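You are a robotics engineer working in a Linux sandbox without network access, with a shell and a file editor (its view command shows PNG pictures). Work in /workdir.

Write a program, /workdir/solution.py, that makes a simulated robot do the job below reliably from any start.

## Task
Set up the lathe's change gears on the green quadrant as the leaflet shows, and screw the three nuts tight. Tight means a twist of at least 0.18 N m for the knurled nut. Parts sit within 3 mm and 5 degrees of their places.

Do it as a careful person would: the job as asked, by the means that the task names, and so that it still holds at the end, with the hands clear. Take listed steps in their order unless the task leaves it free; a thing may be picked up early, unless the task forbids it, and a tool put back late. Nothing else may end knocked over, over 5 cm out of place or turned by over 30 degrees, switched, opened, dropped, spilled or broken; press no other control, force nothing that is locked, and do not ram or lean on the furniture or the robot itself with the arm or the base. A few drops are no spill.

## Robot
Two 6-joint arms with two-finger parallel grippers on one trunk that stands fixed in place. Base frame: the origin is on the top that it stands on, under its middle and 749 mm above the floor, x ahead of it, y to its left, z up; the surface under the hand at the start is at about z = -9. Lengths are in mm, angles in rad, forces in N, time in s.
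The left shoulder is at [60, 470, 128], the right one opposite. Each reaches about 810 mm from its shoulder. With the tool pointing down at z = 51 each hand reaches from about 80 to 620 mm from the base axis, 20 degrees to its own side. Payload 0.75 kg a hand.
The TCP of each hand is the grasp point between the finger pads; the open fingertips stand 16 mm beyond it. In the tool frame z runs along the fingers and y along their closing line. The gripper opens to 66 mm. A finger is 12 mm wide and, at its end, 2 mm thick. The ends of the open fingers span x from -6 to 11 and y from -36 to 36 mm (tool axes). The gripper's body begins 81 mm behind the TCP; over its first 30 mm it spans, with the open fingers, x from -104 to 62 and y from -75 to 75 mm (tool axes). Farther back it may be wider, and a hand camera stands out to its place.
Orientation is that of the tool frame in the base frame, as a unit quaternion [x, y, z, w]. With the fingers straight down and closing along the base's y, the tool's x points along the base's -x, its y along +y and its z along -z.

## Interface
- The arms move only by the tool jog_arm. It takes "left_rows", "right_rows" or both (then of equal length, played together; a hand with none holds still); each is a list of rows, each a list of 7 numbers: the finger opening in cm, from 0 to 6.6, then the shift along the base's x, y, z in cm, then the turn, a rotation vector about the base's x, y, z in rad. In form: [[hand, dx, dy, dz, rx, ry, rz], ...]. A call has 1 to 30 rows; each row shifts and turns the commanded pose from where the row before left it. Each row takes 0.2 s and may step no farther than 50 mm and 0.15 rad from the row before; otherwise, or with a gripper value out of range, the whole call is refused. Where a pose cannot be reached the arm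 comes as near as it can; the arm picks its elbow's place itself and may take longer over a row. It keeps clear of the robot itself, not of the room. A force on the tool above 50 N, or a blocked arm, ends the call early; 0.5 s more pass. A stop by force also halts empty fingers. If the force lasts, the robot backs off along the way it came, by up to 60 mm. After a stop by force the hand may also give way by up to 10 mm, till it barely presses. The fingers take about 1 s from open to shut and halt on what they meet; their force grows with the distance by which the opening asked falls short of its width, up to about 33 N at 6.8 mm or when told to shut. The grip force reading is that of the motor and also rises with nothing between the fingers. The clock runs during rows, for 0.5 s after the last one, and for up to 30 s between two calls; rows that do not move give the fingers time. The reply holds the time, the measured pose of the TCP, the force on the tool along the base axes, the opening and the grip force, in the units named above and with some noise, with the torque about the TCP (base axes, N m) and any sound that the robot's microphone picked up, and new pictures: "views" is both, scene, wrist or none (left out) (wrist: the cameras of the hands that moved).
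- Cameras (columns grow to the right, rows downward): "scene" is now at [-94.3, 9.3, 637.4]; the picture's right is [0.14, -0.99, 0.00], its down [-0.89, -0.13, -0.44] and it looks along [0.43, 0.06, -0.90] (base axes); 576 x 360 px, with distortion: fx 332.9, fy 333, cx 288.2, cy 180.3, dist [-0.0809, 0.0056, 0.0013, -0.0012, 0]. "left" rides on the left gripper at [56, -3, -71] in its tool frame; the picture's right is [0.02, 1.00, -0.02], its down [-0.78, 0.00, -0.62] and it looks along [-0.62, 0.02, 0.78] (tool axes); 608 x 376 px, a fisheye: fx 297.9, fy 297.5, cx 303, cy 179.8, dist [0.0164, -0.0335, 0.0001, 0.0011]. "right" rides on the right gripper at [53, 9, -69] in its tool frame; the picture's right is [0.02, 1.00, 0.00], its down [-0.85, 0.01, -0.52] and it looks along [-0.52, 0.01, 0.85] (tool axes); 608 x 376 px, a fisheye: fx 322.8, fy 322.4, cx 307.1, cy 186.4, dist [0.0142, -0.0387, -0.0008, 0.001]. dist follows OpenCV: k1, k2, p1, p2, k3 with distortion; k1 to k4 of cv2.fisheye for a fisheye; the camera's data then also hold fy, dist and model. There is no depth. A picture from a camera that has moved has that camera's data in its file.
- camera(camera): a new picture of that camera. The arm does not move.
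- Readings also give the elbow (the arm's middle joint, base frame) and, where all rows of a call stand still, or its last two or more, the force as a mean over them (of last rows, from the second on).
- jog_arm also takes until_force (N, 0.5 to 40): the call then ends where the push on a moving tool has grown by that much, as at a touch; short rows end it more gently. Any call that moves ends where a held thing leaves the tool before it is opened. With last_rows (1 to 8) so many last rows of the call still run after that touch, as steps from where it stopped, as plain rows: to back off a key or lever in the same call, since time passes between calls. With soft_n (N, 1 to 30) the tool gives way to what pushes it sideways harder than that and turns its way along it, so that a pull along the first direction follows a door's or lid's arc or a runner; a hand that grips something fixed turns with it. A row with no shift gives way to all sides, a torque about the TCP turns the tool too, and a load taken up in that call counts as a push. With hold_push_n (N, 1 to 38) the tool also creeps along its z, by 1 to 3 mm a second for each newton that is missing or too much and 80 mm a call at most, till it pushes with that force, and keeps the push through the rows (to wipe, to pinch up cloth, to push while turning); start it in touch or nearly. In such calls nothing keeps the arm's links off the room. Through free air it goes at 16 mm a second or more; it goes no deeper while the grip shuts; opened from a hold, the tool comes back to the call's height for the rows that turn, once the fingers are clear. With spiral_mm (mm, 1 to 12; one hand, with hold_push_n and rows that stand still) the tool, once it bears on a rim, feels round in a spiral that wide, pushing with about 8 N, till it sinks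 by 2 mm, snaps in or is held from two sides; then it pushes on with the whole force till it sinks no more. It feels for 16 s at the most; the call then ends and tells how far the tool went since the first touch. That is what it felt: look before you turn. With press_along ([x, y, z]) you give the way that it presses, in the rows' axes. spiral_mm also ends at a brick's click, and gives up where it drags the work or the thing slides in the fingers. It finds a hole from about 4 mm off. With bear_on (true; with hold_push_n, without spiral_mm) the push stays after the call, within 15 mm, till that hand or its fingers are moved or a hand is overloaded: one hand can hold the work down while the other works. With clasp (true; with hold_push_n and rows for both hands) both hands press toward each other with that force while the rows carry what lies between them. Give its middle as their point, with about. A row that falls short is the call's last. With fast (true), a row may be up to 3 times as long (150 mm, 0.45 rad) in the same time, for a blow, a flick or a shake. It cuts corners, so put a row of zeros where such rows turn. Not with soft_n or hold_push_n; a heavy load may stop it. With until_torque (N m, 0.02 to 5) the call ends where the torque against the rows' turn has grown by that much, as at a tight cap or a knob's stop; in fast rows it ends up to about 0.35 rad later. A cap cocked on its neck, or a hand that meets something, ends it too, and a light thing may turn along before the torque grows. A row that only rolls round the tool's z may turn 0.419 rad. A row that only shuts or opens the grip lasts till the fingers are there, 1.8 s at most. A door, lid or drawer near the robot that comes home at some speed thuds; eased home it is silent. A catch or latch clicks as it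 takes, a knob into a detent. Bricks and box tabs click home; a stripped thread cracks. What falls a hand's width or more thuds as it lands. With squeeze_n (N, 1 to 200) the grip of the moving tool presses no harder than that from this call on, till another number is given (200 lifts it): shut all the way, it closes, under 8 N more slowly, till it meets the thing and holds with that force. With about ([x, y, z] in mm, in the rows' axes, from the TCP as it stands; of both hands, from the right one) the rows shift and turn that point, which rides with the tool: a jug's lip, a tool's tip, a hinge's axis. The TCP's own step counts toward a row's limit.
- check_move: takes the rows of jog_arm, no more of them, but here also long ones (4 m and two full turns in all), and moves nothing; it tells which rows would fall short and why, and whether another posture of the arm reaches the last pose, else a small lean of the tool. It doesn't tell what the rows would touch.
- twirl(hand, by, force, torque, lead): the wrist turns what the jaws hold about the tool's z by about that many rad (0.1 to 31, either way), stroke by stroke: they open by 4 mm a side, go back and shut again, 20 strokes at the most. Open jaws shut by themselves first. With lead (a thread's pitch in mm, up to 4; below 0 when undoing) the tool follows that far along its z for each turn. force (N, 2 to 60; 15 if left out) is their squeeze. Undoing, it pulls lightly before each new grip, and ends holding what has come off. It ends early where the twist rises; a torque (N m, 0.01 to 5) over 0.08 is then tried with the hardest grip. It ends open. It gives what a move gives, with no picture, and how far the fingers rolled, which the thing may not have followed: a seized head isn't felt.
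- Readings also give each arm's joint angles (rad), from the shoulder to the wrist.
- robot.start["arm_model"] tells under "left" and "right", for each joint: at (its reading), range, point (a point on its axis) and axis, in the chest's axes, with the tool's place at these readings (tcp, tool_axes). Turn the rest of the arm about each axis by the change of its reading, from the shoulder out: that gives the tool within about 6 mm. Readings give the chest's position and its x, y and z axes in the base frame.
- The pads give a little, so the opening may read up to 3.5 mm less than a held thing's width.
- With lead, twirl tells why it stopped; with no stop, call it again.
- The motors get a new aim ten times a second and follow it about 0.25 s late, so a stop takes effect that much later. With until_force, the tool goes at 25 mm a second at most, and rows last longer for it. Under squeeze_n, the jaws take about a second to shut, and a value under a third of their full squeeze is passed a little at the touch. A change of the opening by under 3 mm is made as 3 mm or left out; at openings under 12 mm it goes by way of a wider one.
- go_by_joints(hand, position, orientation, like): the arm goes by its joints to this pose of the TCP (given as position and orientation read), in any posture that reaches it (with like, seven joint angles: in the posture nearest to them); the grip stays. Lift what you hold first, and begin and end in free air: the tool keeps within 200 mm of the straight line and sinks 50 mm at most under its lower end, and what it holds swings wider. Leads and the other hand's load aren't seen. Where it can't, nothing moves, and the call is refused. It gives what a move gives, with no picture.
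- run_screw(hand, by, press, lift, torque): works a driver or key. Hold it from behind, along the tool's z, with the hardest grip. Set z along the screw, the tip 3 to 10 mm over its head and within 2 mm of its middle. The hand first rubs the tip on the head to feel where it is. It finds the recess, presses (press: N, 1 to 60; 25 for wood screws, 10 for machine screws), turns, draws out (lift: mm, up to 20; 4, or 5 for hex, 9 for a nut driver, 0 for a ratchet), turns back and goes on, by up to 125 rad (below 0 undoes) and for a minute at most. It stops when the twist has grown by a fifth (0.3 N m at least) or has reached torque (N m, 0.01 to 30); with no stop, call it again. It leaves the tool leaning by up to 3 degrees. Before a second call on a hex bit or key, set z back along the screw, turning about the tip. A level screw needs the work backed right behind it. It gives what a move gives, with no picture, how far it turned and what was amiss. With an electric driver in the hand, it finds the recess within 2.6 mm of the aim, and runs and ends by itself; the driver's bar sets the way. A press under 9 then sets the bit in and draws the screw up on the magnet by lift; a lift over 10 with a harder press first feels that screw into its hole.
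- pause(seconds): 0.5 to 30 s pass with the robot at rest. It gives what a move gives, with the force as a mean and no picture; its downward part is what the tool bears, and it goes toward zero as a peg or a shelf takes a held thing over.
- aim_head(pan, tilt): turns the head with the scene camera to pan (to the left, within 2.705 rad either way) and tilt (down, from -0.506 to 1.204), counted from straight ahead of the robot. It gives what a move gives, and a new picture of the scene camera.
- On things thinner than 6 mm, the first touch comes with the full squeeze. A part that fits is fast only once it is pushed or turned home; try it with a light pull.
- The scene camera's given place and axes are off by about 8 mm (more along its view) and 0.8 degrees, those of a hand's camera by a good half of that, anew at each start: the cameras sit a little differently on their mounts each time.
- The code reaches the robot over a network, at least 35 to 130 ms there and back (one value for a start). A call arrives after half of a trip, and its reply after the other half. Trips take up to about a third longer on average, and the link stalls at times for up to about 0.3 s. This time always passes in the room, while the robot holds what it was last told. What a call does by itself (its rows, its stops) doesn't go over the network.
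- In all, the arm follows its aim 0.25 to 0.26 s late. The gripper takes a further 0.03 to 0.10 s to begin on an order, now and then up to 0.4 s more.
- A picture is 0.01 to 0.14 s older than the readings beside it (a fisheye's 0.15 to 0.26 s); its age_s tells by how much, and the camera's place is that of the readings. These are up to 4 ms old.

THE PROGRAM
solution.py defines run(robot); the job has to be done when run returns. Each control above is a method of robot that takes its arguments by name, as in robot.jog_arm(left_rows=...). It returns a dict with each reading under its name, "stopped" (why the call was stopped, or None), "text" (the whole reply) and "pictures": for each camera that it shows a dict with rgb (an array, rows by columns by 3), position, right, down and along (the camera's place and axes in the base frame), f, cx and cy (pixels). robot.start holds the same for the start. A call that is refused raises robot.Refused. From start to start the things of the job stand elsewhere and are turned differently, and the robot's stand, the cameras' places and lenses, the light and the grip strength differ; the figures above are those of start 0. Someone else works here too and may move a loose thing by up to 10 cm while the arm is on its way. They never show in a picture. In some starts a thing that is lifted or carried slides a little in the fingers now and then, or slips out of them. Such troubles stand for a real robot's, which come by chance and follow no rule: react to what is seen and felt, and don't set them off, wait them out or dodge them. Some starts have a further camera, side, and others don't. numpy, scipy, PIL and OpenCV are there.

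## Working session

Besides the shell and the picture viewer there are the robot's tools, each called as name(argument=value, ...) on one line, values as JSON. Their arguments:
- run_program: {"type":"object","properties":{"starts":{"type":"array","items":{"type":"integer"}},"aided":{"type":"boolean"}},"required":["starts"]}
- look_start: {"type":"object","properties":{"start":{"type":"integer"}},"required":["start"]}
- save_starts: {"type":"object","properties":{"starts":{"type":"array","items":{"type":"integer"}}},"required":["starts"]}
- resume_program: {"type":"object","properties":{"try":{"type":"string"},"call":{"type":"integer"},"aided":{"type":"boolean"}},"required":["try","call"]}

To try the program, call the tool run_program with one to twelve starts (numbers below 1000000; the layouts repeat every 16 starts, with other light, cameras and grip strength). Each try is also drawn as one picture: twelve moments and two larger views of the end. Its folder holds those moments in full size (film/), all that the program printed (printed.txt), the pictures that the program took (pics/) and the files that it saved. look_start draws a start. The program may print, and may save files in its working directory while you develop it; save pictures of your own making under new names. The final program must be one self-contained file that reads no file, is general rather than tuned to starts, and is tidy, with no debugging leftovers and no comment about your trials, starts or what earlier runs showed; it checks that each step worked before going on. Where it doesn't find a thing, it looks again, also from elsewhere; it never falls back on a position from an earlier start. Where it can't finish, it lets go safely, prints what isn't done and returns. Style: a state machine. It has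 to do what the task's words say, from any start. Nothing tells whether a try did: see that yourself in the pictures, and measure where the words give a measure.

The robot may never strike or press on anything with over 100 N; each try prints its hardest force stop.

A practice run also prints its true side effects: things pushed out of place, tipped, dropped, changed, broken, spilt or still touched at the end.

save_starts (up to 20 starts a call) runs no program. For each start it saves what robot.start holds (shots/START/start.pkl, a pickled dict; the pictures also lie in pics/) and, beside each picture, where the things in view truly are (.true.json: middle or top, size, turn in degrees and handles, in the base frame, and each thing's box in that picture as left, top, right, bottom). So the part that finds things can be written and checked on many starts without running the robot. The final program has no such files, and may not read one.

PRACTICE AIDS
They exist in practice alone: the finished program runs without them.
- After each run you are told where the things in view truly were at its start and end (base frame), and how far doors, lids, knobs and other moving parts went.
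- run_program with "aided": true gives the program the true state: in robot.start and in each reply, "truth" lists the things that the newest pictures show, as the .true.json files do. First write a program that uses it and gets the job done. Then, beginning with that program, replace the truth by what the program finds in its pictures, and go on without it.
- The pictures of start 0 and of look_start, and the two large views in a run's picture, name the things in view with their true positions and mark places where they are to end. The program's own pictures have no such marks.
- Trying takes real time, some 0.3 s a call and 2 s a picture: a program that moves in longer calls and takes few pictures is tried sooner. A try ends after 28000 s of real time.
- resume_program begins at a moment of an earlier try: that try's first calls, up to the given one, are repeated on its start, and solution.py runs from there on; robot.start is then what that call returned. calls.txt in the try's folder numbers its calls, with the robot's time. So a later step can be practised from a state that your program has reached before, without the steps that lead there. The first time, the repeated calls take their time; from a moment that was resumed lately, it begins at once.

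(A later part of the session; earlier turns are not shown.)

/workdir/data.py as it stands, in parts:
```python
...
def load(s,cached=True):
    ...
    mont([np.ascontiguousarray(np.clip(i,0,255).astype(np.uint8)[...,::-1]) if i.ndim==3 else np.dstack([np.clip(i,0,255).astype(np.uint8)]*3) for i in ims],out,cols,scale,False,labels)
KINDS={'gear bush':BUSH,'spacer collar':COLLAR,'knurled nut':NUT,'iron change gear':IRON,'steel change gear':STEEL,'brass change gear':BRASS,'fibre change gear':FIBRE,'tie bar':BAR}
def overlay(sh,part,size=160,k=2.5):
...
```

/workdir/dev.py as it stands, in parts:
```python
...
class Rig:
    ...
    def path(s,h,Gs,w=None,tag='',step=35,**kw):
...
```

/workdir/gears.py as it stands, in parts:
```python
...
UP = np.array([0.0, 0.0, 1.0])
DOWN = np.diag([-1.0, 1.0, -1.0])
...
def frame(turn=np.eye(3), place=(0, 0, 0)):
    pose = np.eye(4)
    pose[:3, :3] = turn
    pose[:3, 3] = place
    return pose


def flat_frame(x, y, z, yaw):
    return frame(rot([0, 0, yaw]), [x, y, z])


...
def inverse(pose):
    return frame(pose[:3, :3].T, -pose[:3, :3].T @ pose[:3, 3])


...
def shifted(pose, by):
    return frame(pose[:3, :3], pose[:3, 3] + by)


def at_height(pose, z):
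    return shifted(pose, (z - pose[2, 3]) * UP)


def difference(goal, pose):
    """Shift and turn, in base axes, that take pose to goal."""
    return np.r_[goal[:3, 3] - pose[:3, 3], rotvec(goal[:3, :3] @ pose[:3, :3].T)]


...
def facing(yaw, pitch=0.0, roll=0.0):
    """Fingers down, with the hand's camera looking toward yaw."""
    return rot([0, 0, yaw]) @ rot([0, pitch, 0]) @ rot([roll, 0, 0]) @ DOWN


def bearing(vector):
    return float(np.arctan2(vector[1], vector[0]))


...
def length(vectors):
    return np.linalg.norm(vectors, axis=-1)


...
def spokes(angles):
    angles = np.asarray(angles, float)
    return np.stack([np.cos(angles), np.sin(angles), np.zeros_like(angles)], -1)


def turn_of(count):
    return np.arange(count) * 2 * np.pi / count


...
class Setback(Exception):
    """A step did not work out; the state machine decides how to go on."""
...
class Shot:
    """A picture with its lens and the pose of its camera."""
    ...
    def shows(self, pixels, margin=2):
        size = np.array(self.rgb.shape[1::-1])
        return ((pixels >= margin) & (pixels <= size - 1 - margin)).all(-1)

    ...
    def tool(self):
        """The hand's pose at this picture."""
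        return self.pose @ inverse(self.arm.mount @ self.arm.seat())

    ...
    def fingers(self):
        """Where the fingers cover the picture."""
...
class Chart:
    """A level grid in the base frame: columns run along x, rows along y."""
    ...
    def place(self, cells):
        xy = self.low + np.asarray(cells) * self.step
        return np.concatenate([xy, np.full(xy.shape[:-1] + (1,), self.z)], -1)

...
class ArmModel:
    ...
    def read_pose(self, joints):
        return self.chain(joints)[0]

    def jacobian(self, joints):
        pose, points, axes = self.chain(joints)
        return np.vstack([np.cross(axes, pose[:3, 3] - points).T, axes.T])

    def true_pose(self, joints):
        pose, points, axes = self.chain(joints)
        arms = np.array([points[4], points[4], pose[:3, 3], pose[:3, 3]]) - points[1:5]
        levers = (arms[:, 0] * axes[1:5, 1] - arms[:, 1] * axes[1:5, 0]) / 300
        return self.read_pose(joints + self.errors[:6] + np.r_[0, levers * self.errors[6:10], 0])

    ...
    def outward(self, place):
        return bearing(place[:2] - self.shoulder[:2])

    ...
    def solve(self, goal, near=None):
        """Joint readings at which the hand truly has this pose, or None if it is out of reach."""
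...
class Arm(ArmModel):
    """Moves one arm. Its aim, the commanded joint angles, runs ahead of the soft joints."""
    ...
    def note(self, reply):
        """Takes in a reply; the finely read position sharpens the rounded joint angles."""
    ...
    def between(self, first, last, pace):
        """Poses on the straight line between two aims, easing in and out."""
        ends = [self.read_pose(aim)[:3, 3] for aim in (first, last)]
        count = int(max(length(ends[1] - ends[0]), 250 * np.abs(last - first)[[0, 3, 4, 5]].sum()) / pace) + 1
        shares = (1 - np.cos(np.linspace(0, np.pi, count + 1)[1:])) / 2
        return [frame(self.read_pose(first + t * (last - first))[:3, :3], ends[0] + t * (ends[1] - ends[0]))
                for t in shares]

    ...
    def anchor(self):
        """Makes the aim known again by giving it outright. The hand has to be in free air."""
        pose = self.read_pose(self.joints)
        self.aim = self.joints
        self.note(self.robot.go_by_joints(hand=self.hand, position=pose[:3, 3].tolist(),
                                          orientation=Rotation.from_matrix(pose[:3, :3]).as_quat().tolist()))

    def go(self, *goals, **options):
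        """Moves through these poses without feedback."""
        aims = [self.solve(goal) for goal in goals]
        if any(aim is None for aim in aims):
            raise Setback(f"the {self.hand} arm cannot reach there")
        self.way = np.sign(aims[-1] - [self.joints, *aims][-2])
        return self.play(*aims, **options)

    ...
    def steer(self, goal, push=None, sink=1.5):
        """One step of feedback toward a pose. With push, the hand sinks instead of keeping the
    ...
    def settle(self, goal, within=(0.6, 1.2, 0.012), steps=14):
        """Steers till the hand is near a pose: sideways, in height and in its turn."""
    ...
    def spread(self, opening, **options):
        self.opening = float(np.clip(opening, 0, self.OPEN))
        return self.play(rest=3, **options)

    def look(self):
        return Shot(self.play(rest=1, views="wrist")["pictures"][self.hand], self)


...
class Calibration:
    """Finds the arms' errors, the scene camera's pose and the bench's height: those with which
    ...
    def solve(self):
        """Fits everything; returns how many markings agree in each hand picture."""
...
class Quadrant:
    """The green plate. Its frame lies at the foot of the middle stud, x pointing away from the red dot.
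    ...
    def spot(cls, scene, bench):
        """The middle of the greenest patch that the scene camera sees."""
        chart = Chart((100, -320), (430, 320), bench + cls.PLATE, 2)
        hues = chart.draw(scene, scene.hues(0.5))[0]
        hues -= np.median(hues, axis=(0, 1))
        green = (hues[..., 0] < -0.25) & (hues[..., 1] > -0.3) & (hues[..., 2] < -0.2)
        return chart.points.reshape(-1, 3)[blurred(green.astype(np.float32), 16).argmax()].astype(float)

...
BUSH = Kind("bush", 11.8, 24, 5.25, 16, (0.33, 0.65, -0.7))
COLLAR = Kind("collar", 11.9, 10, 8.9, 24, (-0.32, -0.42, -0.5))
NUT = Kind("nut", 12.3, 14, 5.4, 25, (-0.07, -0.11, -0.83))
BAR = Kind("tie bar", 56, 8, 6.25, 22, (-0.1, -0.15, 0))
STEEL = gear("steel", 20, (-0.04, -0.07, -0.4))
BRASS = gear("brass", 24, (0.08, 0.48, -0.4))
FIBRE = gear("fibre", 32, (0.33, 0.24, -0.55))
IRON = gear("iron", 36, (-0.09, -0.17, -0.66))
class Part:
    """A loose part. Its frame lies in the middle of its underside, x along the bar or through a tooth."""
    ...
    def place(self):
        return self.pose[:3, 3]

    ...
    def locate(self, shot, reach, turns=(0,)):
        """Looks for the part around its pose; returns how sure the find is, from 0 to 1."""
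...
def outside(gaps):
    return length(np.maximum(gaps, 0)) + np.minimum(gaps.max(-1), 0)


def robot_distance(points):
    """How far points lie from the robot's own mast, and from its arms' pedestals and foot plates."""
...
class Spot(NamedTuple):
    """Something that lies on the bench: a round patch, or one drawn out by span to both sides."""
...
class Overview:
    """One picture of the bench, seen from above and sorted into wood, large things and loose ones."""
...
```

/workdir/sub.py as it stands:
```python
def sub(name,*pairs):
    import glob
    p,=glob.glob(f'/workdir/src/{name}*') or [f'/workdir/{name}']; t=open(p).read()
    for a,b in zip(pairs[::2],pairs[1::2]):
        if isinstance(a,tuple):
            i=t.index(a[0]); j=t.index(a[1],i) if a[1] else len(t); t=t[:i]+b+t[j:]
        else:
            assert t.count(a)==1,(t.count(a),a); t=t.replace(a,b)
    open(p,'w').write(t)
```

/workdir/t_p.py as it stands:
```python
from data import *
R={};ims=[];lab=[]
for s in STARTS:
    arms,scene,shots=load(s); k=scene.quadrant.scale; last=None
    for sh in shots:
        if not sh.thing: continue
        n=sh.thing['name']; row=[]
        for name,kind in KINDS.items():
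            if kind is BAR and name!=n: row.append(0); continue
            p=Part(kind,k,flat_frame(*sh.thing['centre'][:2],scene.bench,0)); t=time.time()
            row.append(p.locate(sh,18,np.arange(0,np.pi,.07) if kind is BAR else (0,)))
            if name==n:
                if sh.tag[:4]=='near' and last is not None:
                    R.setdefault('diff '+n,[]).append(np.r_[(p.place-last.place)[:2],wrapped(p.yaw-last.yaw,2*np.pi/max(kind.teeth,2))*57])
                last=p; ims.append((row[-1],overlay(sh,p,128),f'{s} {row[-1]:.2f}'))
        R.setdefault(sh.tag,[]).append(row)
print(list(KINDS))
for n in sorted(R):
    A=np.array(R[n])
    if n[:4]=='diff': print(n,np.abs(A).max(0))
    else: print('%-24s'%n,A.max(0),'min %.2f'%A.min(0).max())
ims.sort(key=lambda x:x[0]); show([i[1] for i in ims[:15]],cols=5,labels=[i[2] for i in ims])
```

```bash
cd /workdir && export OMP_NUM_THREADS=1 OPENBLAS_NUM_THREADS=1 && cat > src/j_room.py <<'EOF'
# ---------------------------------------------------------------- keeping clear of things

def hand_balls(opening):
    """Balls that enclose the hand with some room to spare: x, y, z in tool axes, and radius."""
    finger = [(0, 1.5, 13, 5), (6, 1.5, 13, 5), (-2, 4, 2, 7), (8, 4, 2, 7), (4, 7, -14, 15),
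              (3, 10, -32, 22), (-14, 16, -56, 24), (14, 16, -56, 24)]
    body = [(0, 58, -92, 34), (0, 20, -92, 36), (56, 0, -82, 24), (-85, 12, -116, 38),
            (-45, 0, -120, 33), (0, 0, -140, 50), (0, 0, -195, 55)]
    half = np.vstack([np.add(finger, (0, opening / 2, 0, 0)), body])
    return np.vstack([half, half * (1, -1, 1, 1)])


class Option(NamedTuple):
    """A pose that a hand might take, and what it would be for."""
    cost: float
    arm: Arm
    pose: np.ndarray
    purpose: object = None


class Room:
    """Plans moves through free air from what an overview shows."""

    CRUISE = 135
    HUBS = ((260, 200), (190, 150), (320, 280))

    def __init__(self, overview, quadrant, spots=()):
        self.chart, self.bench = overview.chart, overview.bench
        self.quadrant, self.spots = quadrant, list(spots)
        large = overview.large(quadrant) * (self.chart.points[..., 0] > 200)
        inside, around = (cv2.distanceTransform(mask, cv2.DIST_L2, 5) for mask in (large, 1 - large))
        self.gap = np.minimum(around - inside, 500) * self.chart.step

    def distance(self, points, apart_from=None):
        """How far points lie from everything. Large things count as boxes and as leaning boards."""
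        cells = (points[..., :2] - self.chart.low) / self.chart.step
        gap = map_coordinates(self.gap, [cells[..., 1], cells[..., 0]], order=1, mode="nearest")
        height = points[..., 2] - self.bench
        things = [thing for thing in (self.quadrant, *self.spots) if thing is not apart_from]
        return np.min([outside(np.stack([gap, height - 55], -1)), np.maximum(0.9 * gap + 0.43 * height, height - 300),
                       robot_distance(points), *(thing.distance(points) for thing in things)], axis=0)

    def clearance(self, poses, opening, apart_from=None):
        balls = hand_balls(opening)
        points = np.array([carry(pose, balls[:, :3]) for pose in poses])
        return (self.distance(points, apart_from) - balls[:, 3]).min(-1)

    def above(self, pose):
        return at_height(pose, max(pose[2, 3], self.bench + self.CRUISE))

    def options(self, arm, poses, opening, apart_from=None):
        """Those of the poses to which the hand can come straight down, priced by how awkward they are."""
        clear = np.min([self.clearance([shifted(pose, lift * UP) for pose in poses], opening, apart_from)
                        for lift in (0, 20, 50, 110)], axis=0)
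        for number, (pose, room) in enumerate(zip(poses, clear)):
            wrist = carry(pose, -200 * UP)
            turn = wrapped(hand_yaw(pose) - arm.outward(wrist) - 0.3 * arm.side)
            if room > 0 and 170 < arm.stretch(wrist) < 580:
                cost = max(14 - room, 0) / 7 + 0.15 * abs(turn) + ((arm.stretch(wrist) - 400) / 170) ** 4
                yield Option(cost, arm, pose, number)

    def route(self, arm, goal):
        """The roomiest aims that lead over everything to above a pose, or None."""
        first, last, routes = arm.true_pose(arm.aim), self.above(goal), []
        hubs = [(x, y * arm.side, max(min(first[2, 3], last[2, 3]), self.bench + self.CRUISE)) for x, y in self.HUBS]
        for way in [[], *([frame(first[:3, :3], hub), frame(last[:3, :3], hub)] for hub in hubs)]:
            aims = [arm.solve(pose) for pose in (*way, last)]
            if any(aim is None for aim in aims):
                continue
            poses = arm.path(aims, 20, arm.true_pose)
            wrists = np.array([carry(pose, -200 * UP) for pose in poses])
            clear = np.minimum(self.clearance(poses, arm.opening), arm.stretch(wrists) - 190)
            routes.append((clear.min() - min(clear[0], clear[-1], 25), aims))
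            if routes[-1][0] > -2:
                break
        loss, aims = max(routes, key=lambda route: route[0], default=(-np.inf, None))
        return aims if loss > -12 else None

    def choose(self, options):
        """The cheapest option that its arm can reach with some play, and the aims that lead above it."""
        for option in sorted(options, key=lambda option: option.cost)[:150]:
            arm, pose = option.arm, option.pose
            aim = arm.solve(pose)
            aims = None if aim is None else self.route(arm, pose)
            if aims:
                play = [arm.solve(shifted(pose, by), aim) for by in 9 * spokes(turn_of(4))]
                if all(aim is not None for aim in play) and arm.allowed(aims + play):
                    return option, aims
        raise Setback("no hand can get there")

    def travel(self, options):
        """Takes a hand to above the best of these options."""
        option, aims = self.choose(options)
        option.arm.go(*aims)
        return option

    def rise(self, arm):
        if arm.pose[2, 3] < self.bench + self.CRUISE - 15:
            arm.reach(self.above(arm.pose))


EOF
python3 - <<'EOF'
from sub import sub
sub('a_','from functools import cached_property','from enum import Enum\nfrom functools import cached_property','import gaussian_filter1d','import gaussian_filter1d, map_coordinates',
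'def wrapped(','''def hand_yaw(pose):
    return bearing(pose[:3, 1]) - np.pi / 2


def wrapped(''')
sub('c_','wrapped(bearing(goal[:3, 1]) - np.pi / 2 - out)','wrapped(hand_yaw(goal) - out)',
"        self.mount =","        self.spin = np.sign(self.axes[5] @ self.tool[:3, 2])\n        self.mount =")
sub('d_',('    def between(','    def anchor'),'''    def path(self, aims, pace, pose_at=None):
        """Poses on straight lines from aim to aim, easing in and out."""
        pose_at, poses = pose_at or self.read_pose, []
        for first, last in zip([self.aim, *aims], aims):
            start, end = (pose_at(aim)[:3, 3] for aim in (first, last))
            count = int(max(length(end - start), 250 * np.abs(last - first)[[0, 3, 4, 5]].sum()) / pace) + 1
            for share in (1 - np.cos(np.linspace(0, np.pi, count + 1)[1:])) / 2:
                poses.append(frame(pose_at(first + share * (last - first))[:3, :3], start + share * (end - start)))
        return poses

    def allowed(self, aims):
        """Whether the robot would follow these aims without meeting itself."""
        return "would fall short" not in self.robot.check_move(**self.rows(self.path(aims, 220)[:30]))["text"]

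    def play(self, *aims, rest=0, pace=20, **options):
        """Leads the aim through these joint angles, then stands still for some rows."""
        aim = aims[-1] if aims else self.aim
        (name, rows), = self.rows(self.path(aims, pace) + [self.read_pose(aim)] * rest).items()
        self.aim = aim
        while rows:
            batch, rows = rows[:30], rows[30:]
            reply = self.note(self.robot.jog_arm(**{name: batch}, **({} if rows else options)))
            trace(self)  #D
            if reply["stopped"] or any("out of reach" in key for key in reply):
                self.aim = self.joints
                raise Setback(f"the {self.hand} arm was stopped: {reply['stopped'] or 'out of reach'}")
        return reply

''',('    def go(','    @property\n    def touching'),'''    def go(self, *aims):
        """Moves through these joint angles without feedback."""
        self.way = np.sign(aims[-1] - [self.joints, *aims][-2])
        self.play(*aims)

    def lead(self, step, pace=10):
        """Changes the aim so that the joints move by this much."""
        way = np.where(np.abs(step) > 0.0008, np.sign(step), self.way)
        aim, self.way = self.aim + step + (way - self.way) * self.SLACK * (not self.touching), way
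        self.play(aim, pace=pace)

    def reach(self, goal):
        """Goes straight to a pose nearby."""
        joints = self.solve(goal, self.joints)
        if joints is None:
            raise Setback(f"the {self.hand} arm cannot reach there")
        self.lead(joints - self.joints, pace=12)

    def correct(self, move=np.zeros(6), relief=np.zeros(3), roll=0.0):
        """Moves the hand a little, takes some of the force off it, and rolls it about its axis."""
        slope = self.jacobian(self.joints + self.errors[:6])
        step = np.linalg.solve(slope, move) + slope[:3].T @ relief / self.STIFFNESS
        step[5] += self.spin * roll
        self.lead(step, 20 if roll else 10)

''','def steer(self, goal, push=None, sink=1.5):','def steer(self, goal, push=None, sink=1.5, roll=0.0):','self.correct(move, relief)\n','self.correct(move, relief, roll)\n',
'''                return True
            self.steer(goal)
        return False
''','''                return True
            if self.force[2] > 16 or length(self.force) > 28:
                raise Setback(f"the {self.hand} hand met something")
            self.steer(goal)
        return False

    def lower(self, goal, push, floor=-4.0):
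        """Sinks toward a pose till something bears the push; returns the height left above the pose."""
        still = 0
        for _ in range(90):
            before = self.pose[2, 3]
            self.steer(goal, push)
            height = self.pose[2, 3] - goal[2, 3]
            still = 0 if before - self.pose[2, 3] > 0.25 else still + (self.force[2] > push - 2.5)
            if still >= 3 or height < floor:
                break
        return height

    def relax(self):
        for _ in range(4):
            if self.touching:
                self.correct(relief=0.85 * self.force)

    def wiggle(self, sway, roll):
        """Rocks the wrist round a small spiral while it twists to and fro."""
        beats = np.arange(1, 19)
        radius = sway * np.minimum(beats / 8, 1) * (beats < 18)
        steps = np.zeros((len(beats), 6))
        steps[:, 3:5] = radius[:, None] * spokes(beats * np.pi / 4)[:, :2]
        steps[:, 5] = roll * np.sin(beats * np.pi / 3)
        self.play(*(self.aim + steps), pace=45)
''')
EOF
cat > src/k_job.py <<'EOF'
# ---------------------------------------------------------------- the job

class Step(NamedTuple):
    """A part, its stud counted from the middle one, its height over the plate, and the gear it meshes with."""
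    kind: Kind
    stud: int
    level: float
    mate: Kind = None

    def __str__(self):
        return f"{self.kind.name} on the {('first', 'middle', 'last')[self.stud + 1]} stud"


# The leaflet's steps. The first stud is the one by the red dot.
LEAFLET = (Step(BUSH, -1, 0), Step(BUSH, 0, 0), Step(BUSH, 1, 0),
           Step(IRON, 0, 4), Step(STEEL, -1, 4, IRON), Step(COLLAR, 1, 4),
           Step(BRASS, 0, 14), Step(FIBRE, 1, 14, BRASS), Step(COLLAR, -1, 14),
           Step(BAR, 0, 24), Step(NUT, -1, 32), Step(NUT, 0, 32), Step(NUT, 1, 32))
KINDS = tuple(dict.fromkeys(step.kind for step in LEAFLET))
TIGHT = 0.18

# Views that calibrate an arm, as for the left one: the point looked at (None for the quadrant),
# the hand's yaw from the arm's direction, the camera's distance, and the hand's pitch and roll.
CALIBRATION_VIEWS = (((330, 260), -0.5, 260, 0.1, 0.2), ((240, 220), 1.1, 250, 0.3, 0),
                     ((140, 200), 0.1, 240, -0.15, -0.25), ((250, 170), -1.4, 230, 0.3, 0),
                     (None, -1.1, 200, 0, 0.25), (None, -0.4, 175, 0, 0), (None, 0, 220, -0.3, 0),
                     (None, 0.3, 180, 0.15, -0.3), (None, 1.1, 185, 0, 0), ((270, 130), 2.2, 230, 0.2, 0))


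class State(Enum):
    PREPARE = "prepare"
    CALIBRATE = "calibrate"
    SURVEY = "survey"
    APPROACH = "approach"
    GRASP = "grasp"
    SET_DOWN = "set_down"
    CARRY = "carry"
    THREAD = "thread"
    PRESS = "press"
    SCREW = "screw"
    INSPECT = "inspect"
    RECOVER = "recover"
    FINISH = "finish"


class Job:
    """The state machine. Each state is a method that returns the next state."""

    def __init__(self, robot):
        self.robot = robot
        self.arms = [Arm(robot, hand) for hand in ("left", "right")]
        self.steps, self.fitted = list(LEAFLET), {}
        self.bench, self.scene_pose, self.quadrant, self.room = -5.0, None, None, None
        self.arm, self.part, self.grip, self.seat = self.arms[0], None, None, None
        self.setbacks, self.tried = 0, []

    def run(self):
        state = State.PREPARE
        while state:
            say(self, state)  #D
            try:
                state = getattr(self, state.value)()
            except (Setback, self.robot.Refused) as trouble:
                print(f"{state.value}: {trouble}")
                self.setbacks += 1
                state = State.RECOVER if self.setbacks < 4 else State.FINISH

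    @property
    def step(self):
        return self.steps[0]

    @property
    def scale(self):
        return self.quadrant.scale

    @property
    def target(self):
        return self.quadrant.point(self.step.stud, self.step.level)

    def height_of(self, level):
        """How far a level on the stud lies above the present step's seat."""
        return (level - self.step.level) * self.scale

    # ---- getting to know the bench

    def park(self, arm):
        pose = frame(DOWN, [280, 470 * arm.side, 260])
        if length(arm.pose[:3, 3] - pose[:3, 3]) > 45:
            if self.room:
                self.room.rise(arm)
            arm.go(*(self.room and self.room.route(arm, pose) or [arm.solve(pose)]))
            arm.anchor()

    def scene(self):
        shot = Shot(self.robot.camera(camera="scene")["pictures"]["scene"])
        if self.scene_pose is not None:
            shot.pose = self.scene_pose
        return shot

    def view(self, arm, point, yaw, distance, pitch=0.0, roll=0.0):
        """A picture of a point from about this direction, or None if there is no room for the hand."""
        out = arm.outward(point)
        turn = facing(out + yaw * arm.side, pitch, roll * arm.side)
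        pose = frame(turn, point - turn @ (arm.mount[:3, 3] + distance * np.array([-0.37, 0, 0.93])) + 6 * UP)
        poses = [self.room.above(shifted(pose, -back * spokes(way)))
                 for back in range(0, 120, 15) for way in (out, 0, np.pi)[:3 if back else 1]]
        clear = self.room.clearance(poses, arm.opening)
        try:
            _, aims = self.room.choose([Option(k, arm, pose) for k, pose in enumerate(poses) if clear[k] > 20])
        except Setback:
            return None
        arm.go(*aims)
        return arm.look()

    def prepare(self):
        for arm in self.arms:
            self.park(arm)
        self.robot.aim_head(pan=0, tilt=1.15)
        return State.CALIBRATE

    def calibrate(self):
        scene, shots, close = self.scene(), [], []
        near = Quadrant.spot(scene, self.bench)
        self.room = Room(Overview(scene, self.bench), Spot(near, 100, None))
        for self.arm in self.arms:
            for place, yaw, *rest in CALIBRATION_VIEWS:
                point = np.array([place[0], place[1] * self.arm.side, 0.0]) if place else near + 10 * UP
                shot = self.view(self.arm, point, yaw + 0.15 * self.setbacks, *rest)
                shots += [shot] if shot else []
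                close += [shot] if shot and not place else []
            self.park(self.arm)
        dump("cal", scene, shots)  #D
        calibration = Calibration(self.arms, scene, shots, self.bench)
        agreed = calibration.solve()
        print("  agreed", agreed, "bench %.1f" % calibration.bench)  #D
        for arm in self.arms:
            if sum(shot.arm is arm and count >= 8 for shot, count in zip(shots, agreed)) < 5:
                raise Setback(f"the {arm.hand} hand's pictures do not agree")
        self.bench, self.scene_pose = calibration.bench, scene.pose
        self.quadrant = Quadrant(close, Quadrant.spot(scene, self.bench), self.bench)
        print("  quadrant", self.quadrant.pose[:3, 3], "%.3f %.3f" % (self.quadrant.yaw, self.scale))  #D
        return State.SURVEY

    def survey(self):
        for arm in self.arms:
            self.park(arm)
        overview = Overview(self.scene(), self.bench)
        self.room = Room(overview, self.quadrant, overview.spots(self.quadrant))
        return State.APPROACH

    # ---- fetching a part

    def fitters(self):
        """The arms that can work at the present stud, each with how awkward that is for it."""
        stretches = {arm: arm.stretch(self.target) for arm in self.arms}
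        limit = max(555, min(stretches.values()))
        return {arm: ((stretch - 470) / 100) ** 2 for arm, stretch in stretches.items() if stretch <= limit}

    def grasp_options(self, spot, opening):
        kind = self.step.kind
        part = Part(kind, self.scale, flat_frame(*spot.place, spot.yaw))
        unlike = spot.unlike(kind, self.scale)
        doubt = 3 * max(unlike - 2.5, 0) + 3 * (unlike - min(spot.unlike(other, self.scale) for other in KINDS))
        costs, poses = zip(*part.holds())
        for arm in self.arms:
            for option in self.room.options(arm, poses, opening, spot):
                cost = option.cost + doubt + max(costs[option.purpose], self.fitters().get(arm, 3))
                for pose in self.tried:
                    if length(pose[:2, 3] - option.pose[:2, 3]) < 18:
                        cost += 1.5 + np.cos(hand_yaw(pose) - hand_yaw(option.pose))
                yield option._replace(cost=cost, purpose=(spot, part))

    def approach(self):
        kind = self.step.kind
        opening = min(kind.grip * self.scale + 18, Arm.OPEN)
        spots = [spot for spot in self.room.spots if spot.unlike(kind, self.scale) < 6]
        for arm in self.arms:
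            arm.opening = opening
        option = self.room.travel([option for spot in spots for option in self.grasp_options(spot, opening)])
        self.arm, (spot, self.part) = option.arm, option.purpose
        self.grip = inverse(option.pose) @ self.part.footing
        self.tried.append(option.pose)
        self.arm.reach(shifted(option.pose, 42 * UP))
        shot = self.arm.look()
        sure = self.part.locate(shot, 16, np.arange(-0.1, 0.11, 0.05) if kind is BAR else (0,))
        keep("seen", shot, self.part, "%s cost %.1f unlike %.1f sure %.2f" % (self.arm.hand, option.cost, spot.unlike(kind, self.scale), sure), self.part.place[:2], self.part.place[:2] - spot.place[:2])  #D
        if sure < 0.42:
            raise Setback(f"no {kind.name} lies where one seemed to")
        self.room.spots = [other for other in self.room.spots if other is not spot]
        return State.GRASP

    def holding(self):
        return self.arm.opening == 0 and abs(self.arm.width - self.step.kind.grip * self.scale + 1) < 2.5

    def grasp(self):
        arm, part = self.arm, self.part
        goal = part.footing @ inverse(self.grip)
        arm.settle(shifted(goal, (part.height + 6) * UP), (1.2, 4, 0.02))
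        arm.settle(goal, (0.8, 0.8, 0.012))
        arm.spread(0)
        if not self.holding():
            raise Setback(f"the fingers did not shut on the {part.kind.name}")
        across = arm.pose[:3, 1] * (1, 1, 0)
        part.pose = expected = shifted(part.pose, across * ((arm.pose[:3, 3] - part.place) @ across))
        shot = arm.look()
        sure = part.locate(shot, 3)
        keep("shut", shot, part, "w %.1f sure %.2f" % (arm.width - part.kind.grip * self.scale, sure), (part.place - expected[:3, 3]) @ arm.pose[:3, :3], difference(goal, arm.pose) * S6)  #D
        if sure < 0.25 or length(part.place - expected[:3, 3]) > 3:
            part.pose = expected
        square = length(self.grip[:2, 3]) < 5 and self.grip[2, 2] < -0.999
        self.grip = inverse(arm.pose) @ part.pose
        self.room.rise(arm)
        return State.CARRY if square and arm in self.fitters() else State.SET_DOWN

    def set_down(self):
        """Puts the part where an arm that reaches the stud can take it squarely."""
        arm, room = self.arm, self.room
        places = Chart((130, -300), (400, 301), self.bench, 15).points.reshape(-1, 3).astype(float)
        spare = np.minimum(room.distance(places + 5 * UP) - self.part.kind.radius * self.scale,
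                           room.distance(places + 150 * UP) - 45)
        stretch = np.min([fitter.stretch(places) for fitter in self.fitters()], axis=0)
        costs = np.maximum(45 - spare, 0) / 8 + length(places - arm.pose[:3, 3]) / 400
        costs += sum(((value - 430) / 130) ** 4 for value in (stretch, arm.stretch(places)))
        best = [k for k in np.argsort(costs) if spare[k] > 10][:12]
        poses = [flat_frame(*places[k], yaw) @ inverse(self.grip) for k in best for yaw in turn_of(12)]
        goal = room.travel([option._replace(cost=option.cost + costs[best[option.purpose // 12]])
                            for option in room.options(arm, poses, arm.width + 12)]).pose
        arm.reach(shifted(goal, 25 * UP))
        arm.settle(shifted(goal, 12 * UP), (2, 3, 0.015))
        height = arm.lower(goal, 7, -1.5)
        print("  put", goal[:2, 3], "%.1f" % height, arm.force)  #D
        arm.relax()
        arm.spread(arm.width + 16)
        return State.SURVEY

    # ---- fitting it

    def carry(self):
        arm, part, step = self.arm, self.part, self.step
        yaws = [self.quadrant.yaw, self.quadrant.yaw + np.pi]
        if step.kind is NUT:
            yaws = [arm.outward(self.target) + 2.2]
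        seats = [flat_frame(*self.target, self.fitting_yaw(yaw - hand_yaw(inverse(self.grip)))) for yaw in yaws]
        option = self.room.travel([Option(abs(wrapped(yaw - arm.outward(self.target))), arm, seat @ inverse(self.grip), seat)
                                   for yaw, seat in zip(yaws, seats)])
        self.seat = option.purpose
        arm.settle(shifted(option.pose, (self.height_of(Quadrant.STUD) + 14) * UP), (2, 3, 0.02))
        if not self.holding():
            raise Setback(f"the {part.kind.name} is no longer in the hand")
        shot = arm.look()
        part.pose = arm.pose @ self.grip
        sure = part.locate(shot, 6)
        slid = difference(inverse(arm.pose) @ part.pose, self.grip)
        keep("hover", shot, part, "sure %.2f" % sure, slid * S6, "stretch %.0f" % arm.stretch(self.target))  #D
        return State.SET_DOWN if length(slid[:3]) > 1.5 and sure > 0.3 else State.THREAD

    def fitting_yaw(self, yaw):
        """The yaw nearest to this one at which the part goes on: along the studs, or tooth in gap."""
        kind, mate = self.step.kind, self.fitted.get(self.step.mate)
        if kind is BAR:
            return yaw + wrapped(self.quadrant.yaw - yaw, np.pi)
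        if mate:
            toward = bearing(self.target - mate.place)
            meshing = toward + np.pi + (np.pi - mate.kind.teeth * (mate.yaw - toward)) / kind.teeth
            return yaw + wrapped(meshing - yaw, 2 * np.pi / kind.teeth)
        return yaw

    def thread(self):
        """Lowers the part over its stud, rocking it wherever it catches."""
        arm, kind = self.arm, self.step.kind
        goal, push = self.seat @ inverse(self.grip), 15 if kind.push_fit else 8
        entered = self.height_of(BUSH.height) - 2.5 if kind.push_fit else 2
        arm.settle(shifted(goal, (self.height_of(Quadrant.STUD) + 4) * UP))
        height = arm.lower(goal, push)
        print("  lowered %.1f of %.1f" % (height, entered), difference(goal, arm.pose)[:2], arm.force)  #D
        if kind is NUT:
            return State.SCREW
        for sway in (0, 0.012, 0.024, 0.036):
            if height > entered:
                arm.wiggle(sway, 0.03 if kind is BAR else 0.15)
                height = arm.lower(goal, push)
                print("  wiggled %.1f" % height, difference(goal, arm.pose)[:2], arm.force)  #D
        arm.relax()
        if height > entered + 1:
            raise Setback(f"the {kind.name} does not go on")
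        arm.spread(arm.width + 10)
        return State.PRESS if kind.push_fit else State.INSPECT

    def press_top(self, start, opening, push):
        """Pushes on the part's top face with the fingertips; returns how far it stands above its seat."""
        arm, turn = self.arm, facing(hand_yaw(self.arm.pose))
        top = frame(turn, self.target + (self.part.height + 16) * UP - 2.5 * turn[:, 0])
        arm.settle(shifted(top, (start + 4) * UP), (1.5, 2, 0.02))
        arm.spread(opening * self.scale)
        arm.settle(shifted(top, (start + 2.5) * UP), (0.6, 2, 0.012))
        height = arm.lower(top, push)
        if height > 1.5:
            arm.wiggle(0, 0.15)
            height = arm.lower(top, push)
        print("  pressed %.1f" % height, difference(top, arm.pose)[:2], arm.force)  #D
        arm.relax()
        return height

    def press(self):
        kind = self.step.kind
        if abs(self.press_top(self.height_of(BUSH.height), 18.4 if kind is COLLAR else 21, 38)) > 1.5:
            raise Setback(f"the {kind.name} is not home")
        return State.INSPECT

    def over_nut(self, lift=0.0):
        """The pose in which the hand, turned as it is, holds a nut on the stud."""
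        return frame(facing(hand_yaw(self.arm.pose)), self.target + (16 + 7 * self.scale + lift) * UP)

    def stroke(self):
        """Turns the nut as far as the wrist goes; returns the twist at which it stood fast, if it did."""
        arm, twists = self.arm, []
        while arm.spin * arm.joints[5] < 2.4 and len(twists) < 7:
            goal = self.over_nut()
            push = 5 if arm.pose[2, 3] > goal[2, 3] - 3 and not twists else 0
            arm.steer(goal, push, 0.1 * push, 0.12 if twists else 0.5)
            twist = arm.reply[f"{arm.hand}_ft_torque"][2]
            twists = twists + [twist] if twist > 0.14 else []
        print("  stroke", difference(goal, arm.pose)[:3], arm.force, twists)  #D
        return np.median(twists) if len(twists) >= 7 else 0.0

    def screw(self):
        arm = self.arm
        for _ in range(12):
            twist = self.stroke()
            arm.relax()
            arm.spread(arm.width + 10)
            if twist >= TIGHT + 0.02:
                return State.INSPECT
            arm.reach(self.over_nut(21))
            arm.correct(roll=-2.6 - arm.spin * arm.joints[5])
            arm.settle(self.over_nut(19), (1.5, 3, 0.02))
            arm.settle(self.over_nut(), (0.8, 1, 0.012))
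            arm.spread(0)
            if not self.holding():
                raise Setback("the nut is not on its stud")
        raise Setback("the nut does not get tight")

    def inspect(self):
        self.room.rise(self.arm)
        shot = self.arm.look()
        self.part.pose = self.seat
        sure = self.part.locate(shot, 2)
        keep("after", shot, self.part, "sure %.2f" % sure, self.part.place - self.target)  #D
        self.fitted[self.steps.pop(0).kind] = self.part
        self.setbacks, self.tried = 0, []
        return State.SURVEY if self.steps else State.FINISH

    # ---- when something has gone wrong, and the end

    def recover(self):
        if self.arm.opening == 0 and not self.holding():
            self.arm.spread(self.arm.width + 16)
        self.room.rise(self.arm)
        self.arm.anchor()
        return State.CALIBRATE if not self.quadrant else State.SET_DOWN if self.holding() else State.SURVEY

    def finish(self):
        for arm in self.arms:
            self.park(arm)
        for step in self.steps:
            print(f"Not done: {step}")


def run(robot):
    return develop(robot)  #D
    Job(robot).run()
EOF
python3 - <<'EOF'
from sub import sub
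sub('h_','    def outline(self','''    @property
    def footing(self):
        """Its frame without the yaw, where that makes no difference to the fingers."""
        return flat_frame(*self.place, self.yaw if self.kind is BAR else 0)

    def holds(self):
        """Poses in which a hand can take it, with their costs; only the free ones serve to fit it."""
        tip = {BUSH: 8, NUT: 6}.get(self.kind, 2)
        depth = (self.height - tip) / 2
        for pitch in (0, -0.2, 0.2, -0.4, 0.4, -0.6, 0.6):
            pad = (0 if self.kind is NUT and not pitch else 2.5, 0, 16 - depth)
            for along in (0, -22, 22) if self.kind is BAR else (0,):
                for yaw in turn_of(2 if self.kind is BAR else 24):
                    turn = facing(yaw, pitch)
                    hold = frame(turn, (along, 0, tip + depth + 3 * abs(pitch)) - turn @ pad)
                    yield 3 * bool(pitch or along) + 4 * abs(pitch) + abs(along) / 25, self.footing @ hold

    def outline(self''')
EOF
cat > devtail.py <<'EOF'


import pickle, os, time, sys
np.set_printoptions(precision=1, suppress=True, linewidth=200)
S6 = np.array([1, 1, 1, 1e3, 1e3, 1e3]); REC = []; TRACE = []; STATES = []; CALLS = [0]; TAG = ['']
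Arm.__getstate__ = lambda a: {k: v for k, v in a.__dict__.items() if k not in ('robot', 'reply')}
Job.__getstate__ = Arm.__getstate__
Shot.__getstate__ = lambda a: {k: v for k, v in a.__dict__.items() if k not in ('log', 'colours', 'fingers')}
Shot.__setstate__ = lambda a, d: a.__dict__.update(d, log=np.log(d['rgb'].astype(np.float32) + 10))
Chart.__getstate__ = lambda a: {k: v for k, v in a.__dict__.items() if k != 'points'}
class Counted:
    def __init__(s, r): s.r, s.start, s.Refused = r, r.start, r.Refused
    def __getattr__(s, n):
        def f(**k):
            CALLS[0] += 1
            r = getattr(s.r, n)(**k)
            if r.get('heard'): print('  HEARD', CALLS[0], r['heard'])
            return r
        return f
def trace(a): TRACE.append((CALLS[0], TAG[0], a.hand, a.reply['clock'], a.pose, a.force, a.reply[a.hand + '_ft_torque'], a.width, a.aim, a.joints))
def say(job, state):
    import zlib
    TAG[0] = state.value; STATES.append((CALLS[0], state, zlib.compress(pickle.dumps(job), 1)))
    print(f'{CALLS[0]} {state.value}' + (f' == {job.step}' if state is State.SURVEY else ''), end='\n' if state in (State.SURVEY, State.RECOVER, State.FINISH) else ' ')
def keep(tag, shot, part, *text):
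    REC.append((f'{CALLS[0]} {tag}', shot, pickle.loads(pickle.dumps(part)))); print(' ', tag, *text)
def dump(name, *things): pickle.dump(things, open(name + '.pkl', 'wb'))
def develop(robot, resume=None):
    robot = Counted(robot)
    try:
        if resume:
            CALLS[0], state, job = [s for s in pickle.load(open(f'/workdir/runs/{resume[0]}/states.pkl', 'rb')) if s[0] == resume[1]][-1]
            import zlib
            job = pickle.loads(zlib.decompress(job)); job.robot = robot
            for a in job.arms: a.robot = robot; a.note(robot.start)
            Job.prepare = lambda self: state
            if len(resume) > 2: resume[2](job)
        else: job = Job(robot)
        job.run()
    finally:
        dump('shots', *REC); dump('trace', *TRACE); dump('states', *STATES); print('cpu %.0f' % time.process_time())
EOF
cat > build.sh <<'EOF'
#!/bin/sh
# gears.py = dev build (with #D lines); final.py = clean build; "./build.sh dev" or "./build.sh final" also sets solution.py
cd /workdir; cat src/*.py devtail.py > gears.py; cat src/*.py | grep -v '#D$' > final.py
case "$1" in
dev) cat > solution.py <<END
import sys, contextlib; sys.path.insert(0, '/workdir')
# $(md5sum < gears.py)
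def run(robot):
    import gears
    with open('log.txt', 'w', buffering=1) as f, contextlib.redirect_stdout(f): gears.develop(robot, $2)
END
;;
final) cp final.py solution.py;;
esac
EOF
sed -i "s/^KINDS={'gear bush'/NAMES={'gear bush'/" data.py; sed -i 's/KINDS/NAMES/g' lab.py t_b.py t_p.py
./build.sh dev; python3 -c "import gears, final"
```

```text
(no output)
```

run_program(starts=[2])

```text
start 2: the program ran to its end; ended at 2808 s after 1987 calls; force stops 0; side effects: none; picture: runs/027_start2/film.png
truly, at the start (base frame, mm): 
truly, at the end (base frame, mm): steel change gear middle [255.0, -42.0, 35.0], turned -157.0 degrees; iron change gear middle [250.0, -87.0, 35.0], turned -108.0 degrees; brass change gear middle [250.0, -87.0, 46.0], turned 128.0 degrees; fibre change gear middle [245.0, -132.0, 46.0], turned -69.0 degrees; gear bush middle [245.0, -132.0, 39.0], turned -130.0 degrees; gear bush middle [250.0, -87.0, 39.0], turned -54.0 degrees; gear bush middle [255.0, -42.0, 39.0], turned 49.0 degrees; spacer collar middle [255.0, -42.0, 46.0], turned -34.0 degrees; tie bar middle [250.0, -87.0, 57.0], turned -97.0 degrees; knurled nut middle [250.0, -87.0, 68.0], turned 141.0 degrees; knurled nut middle [245.0, -131.0, 68.0], turned 156.0 degrees; knurled nut middle [255.0, -42.0, 68.0], turned 18.0 degrees; small carton middle [548.0, -684.0, 11.0], turned -119.0 degrees
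```

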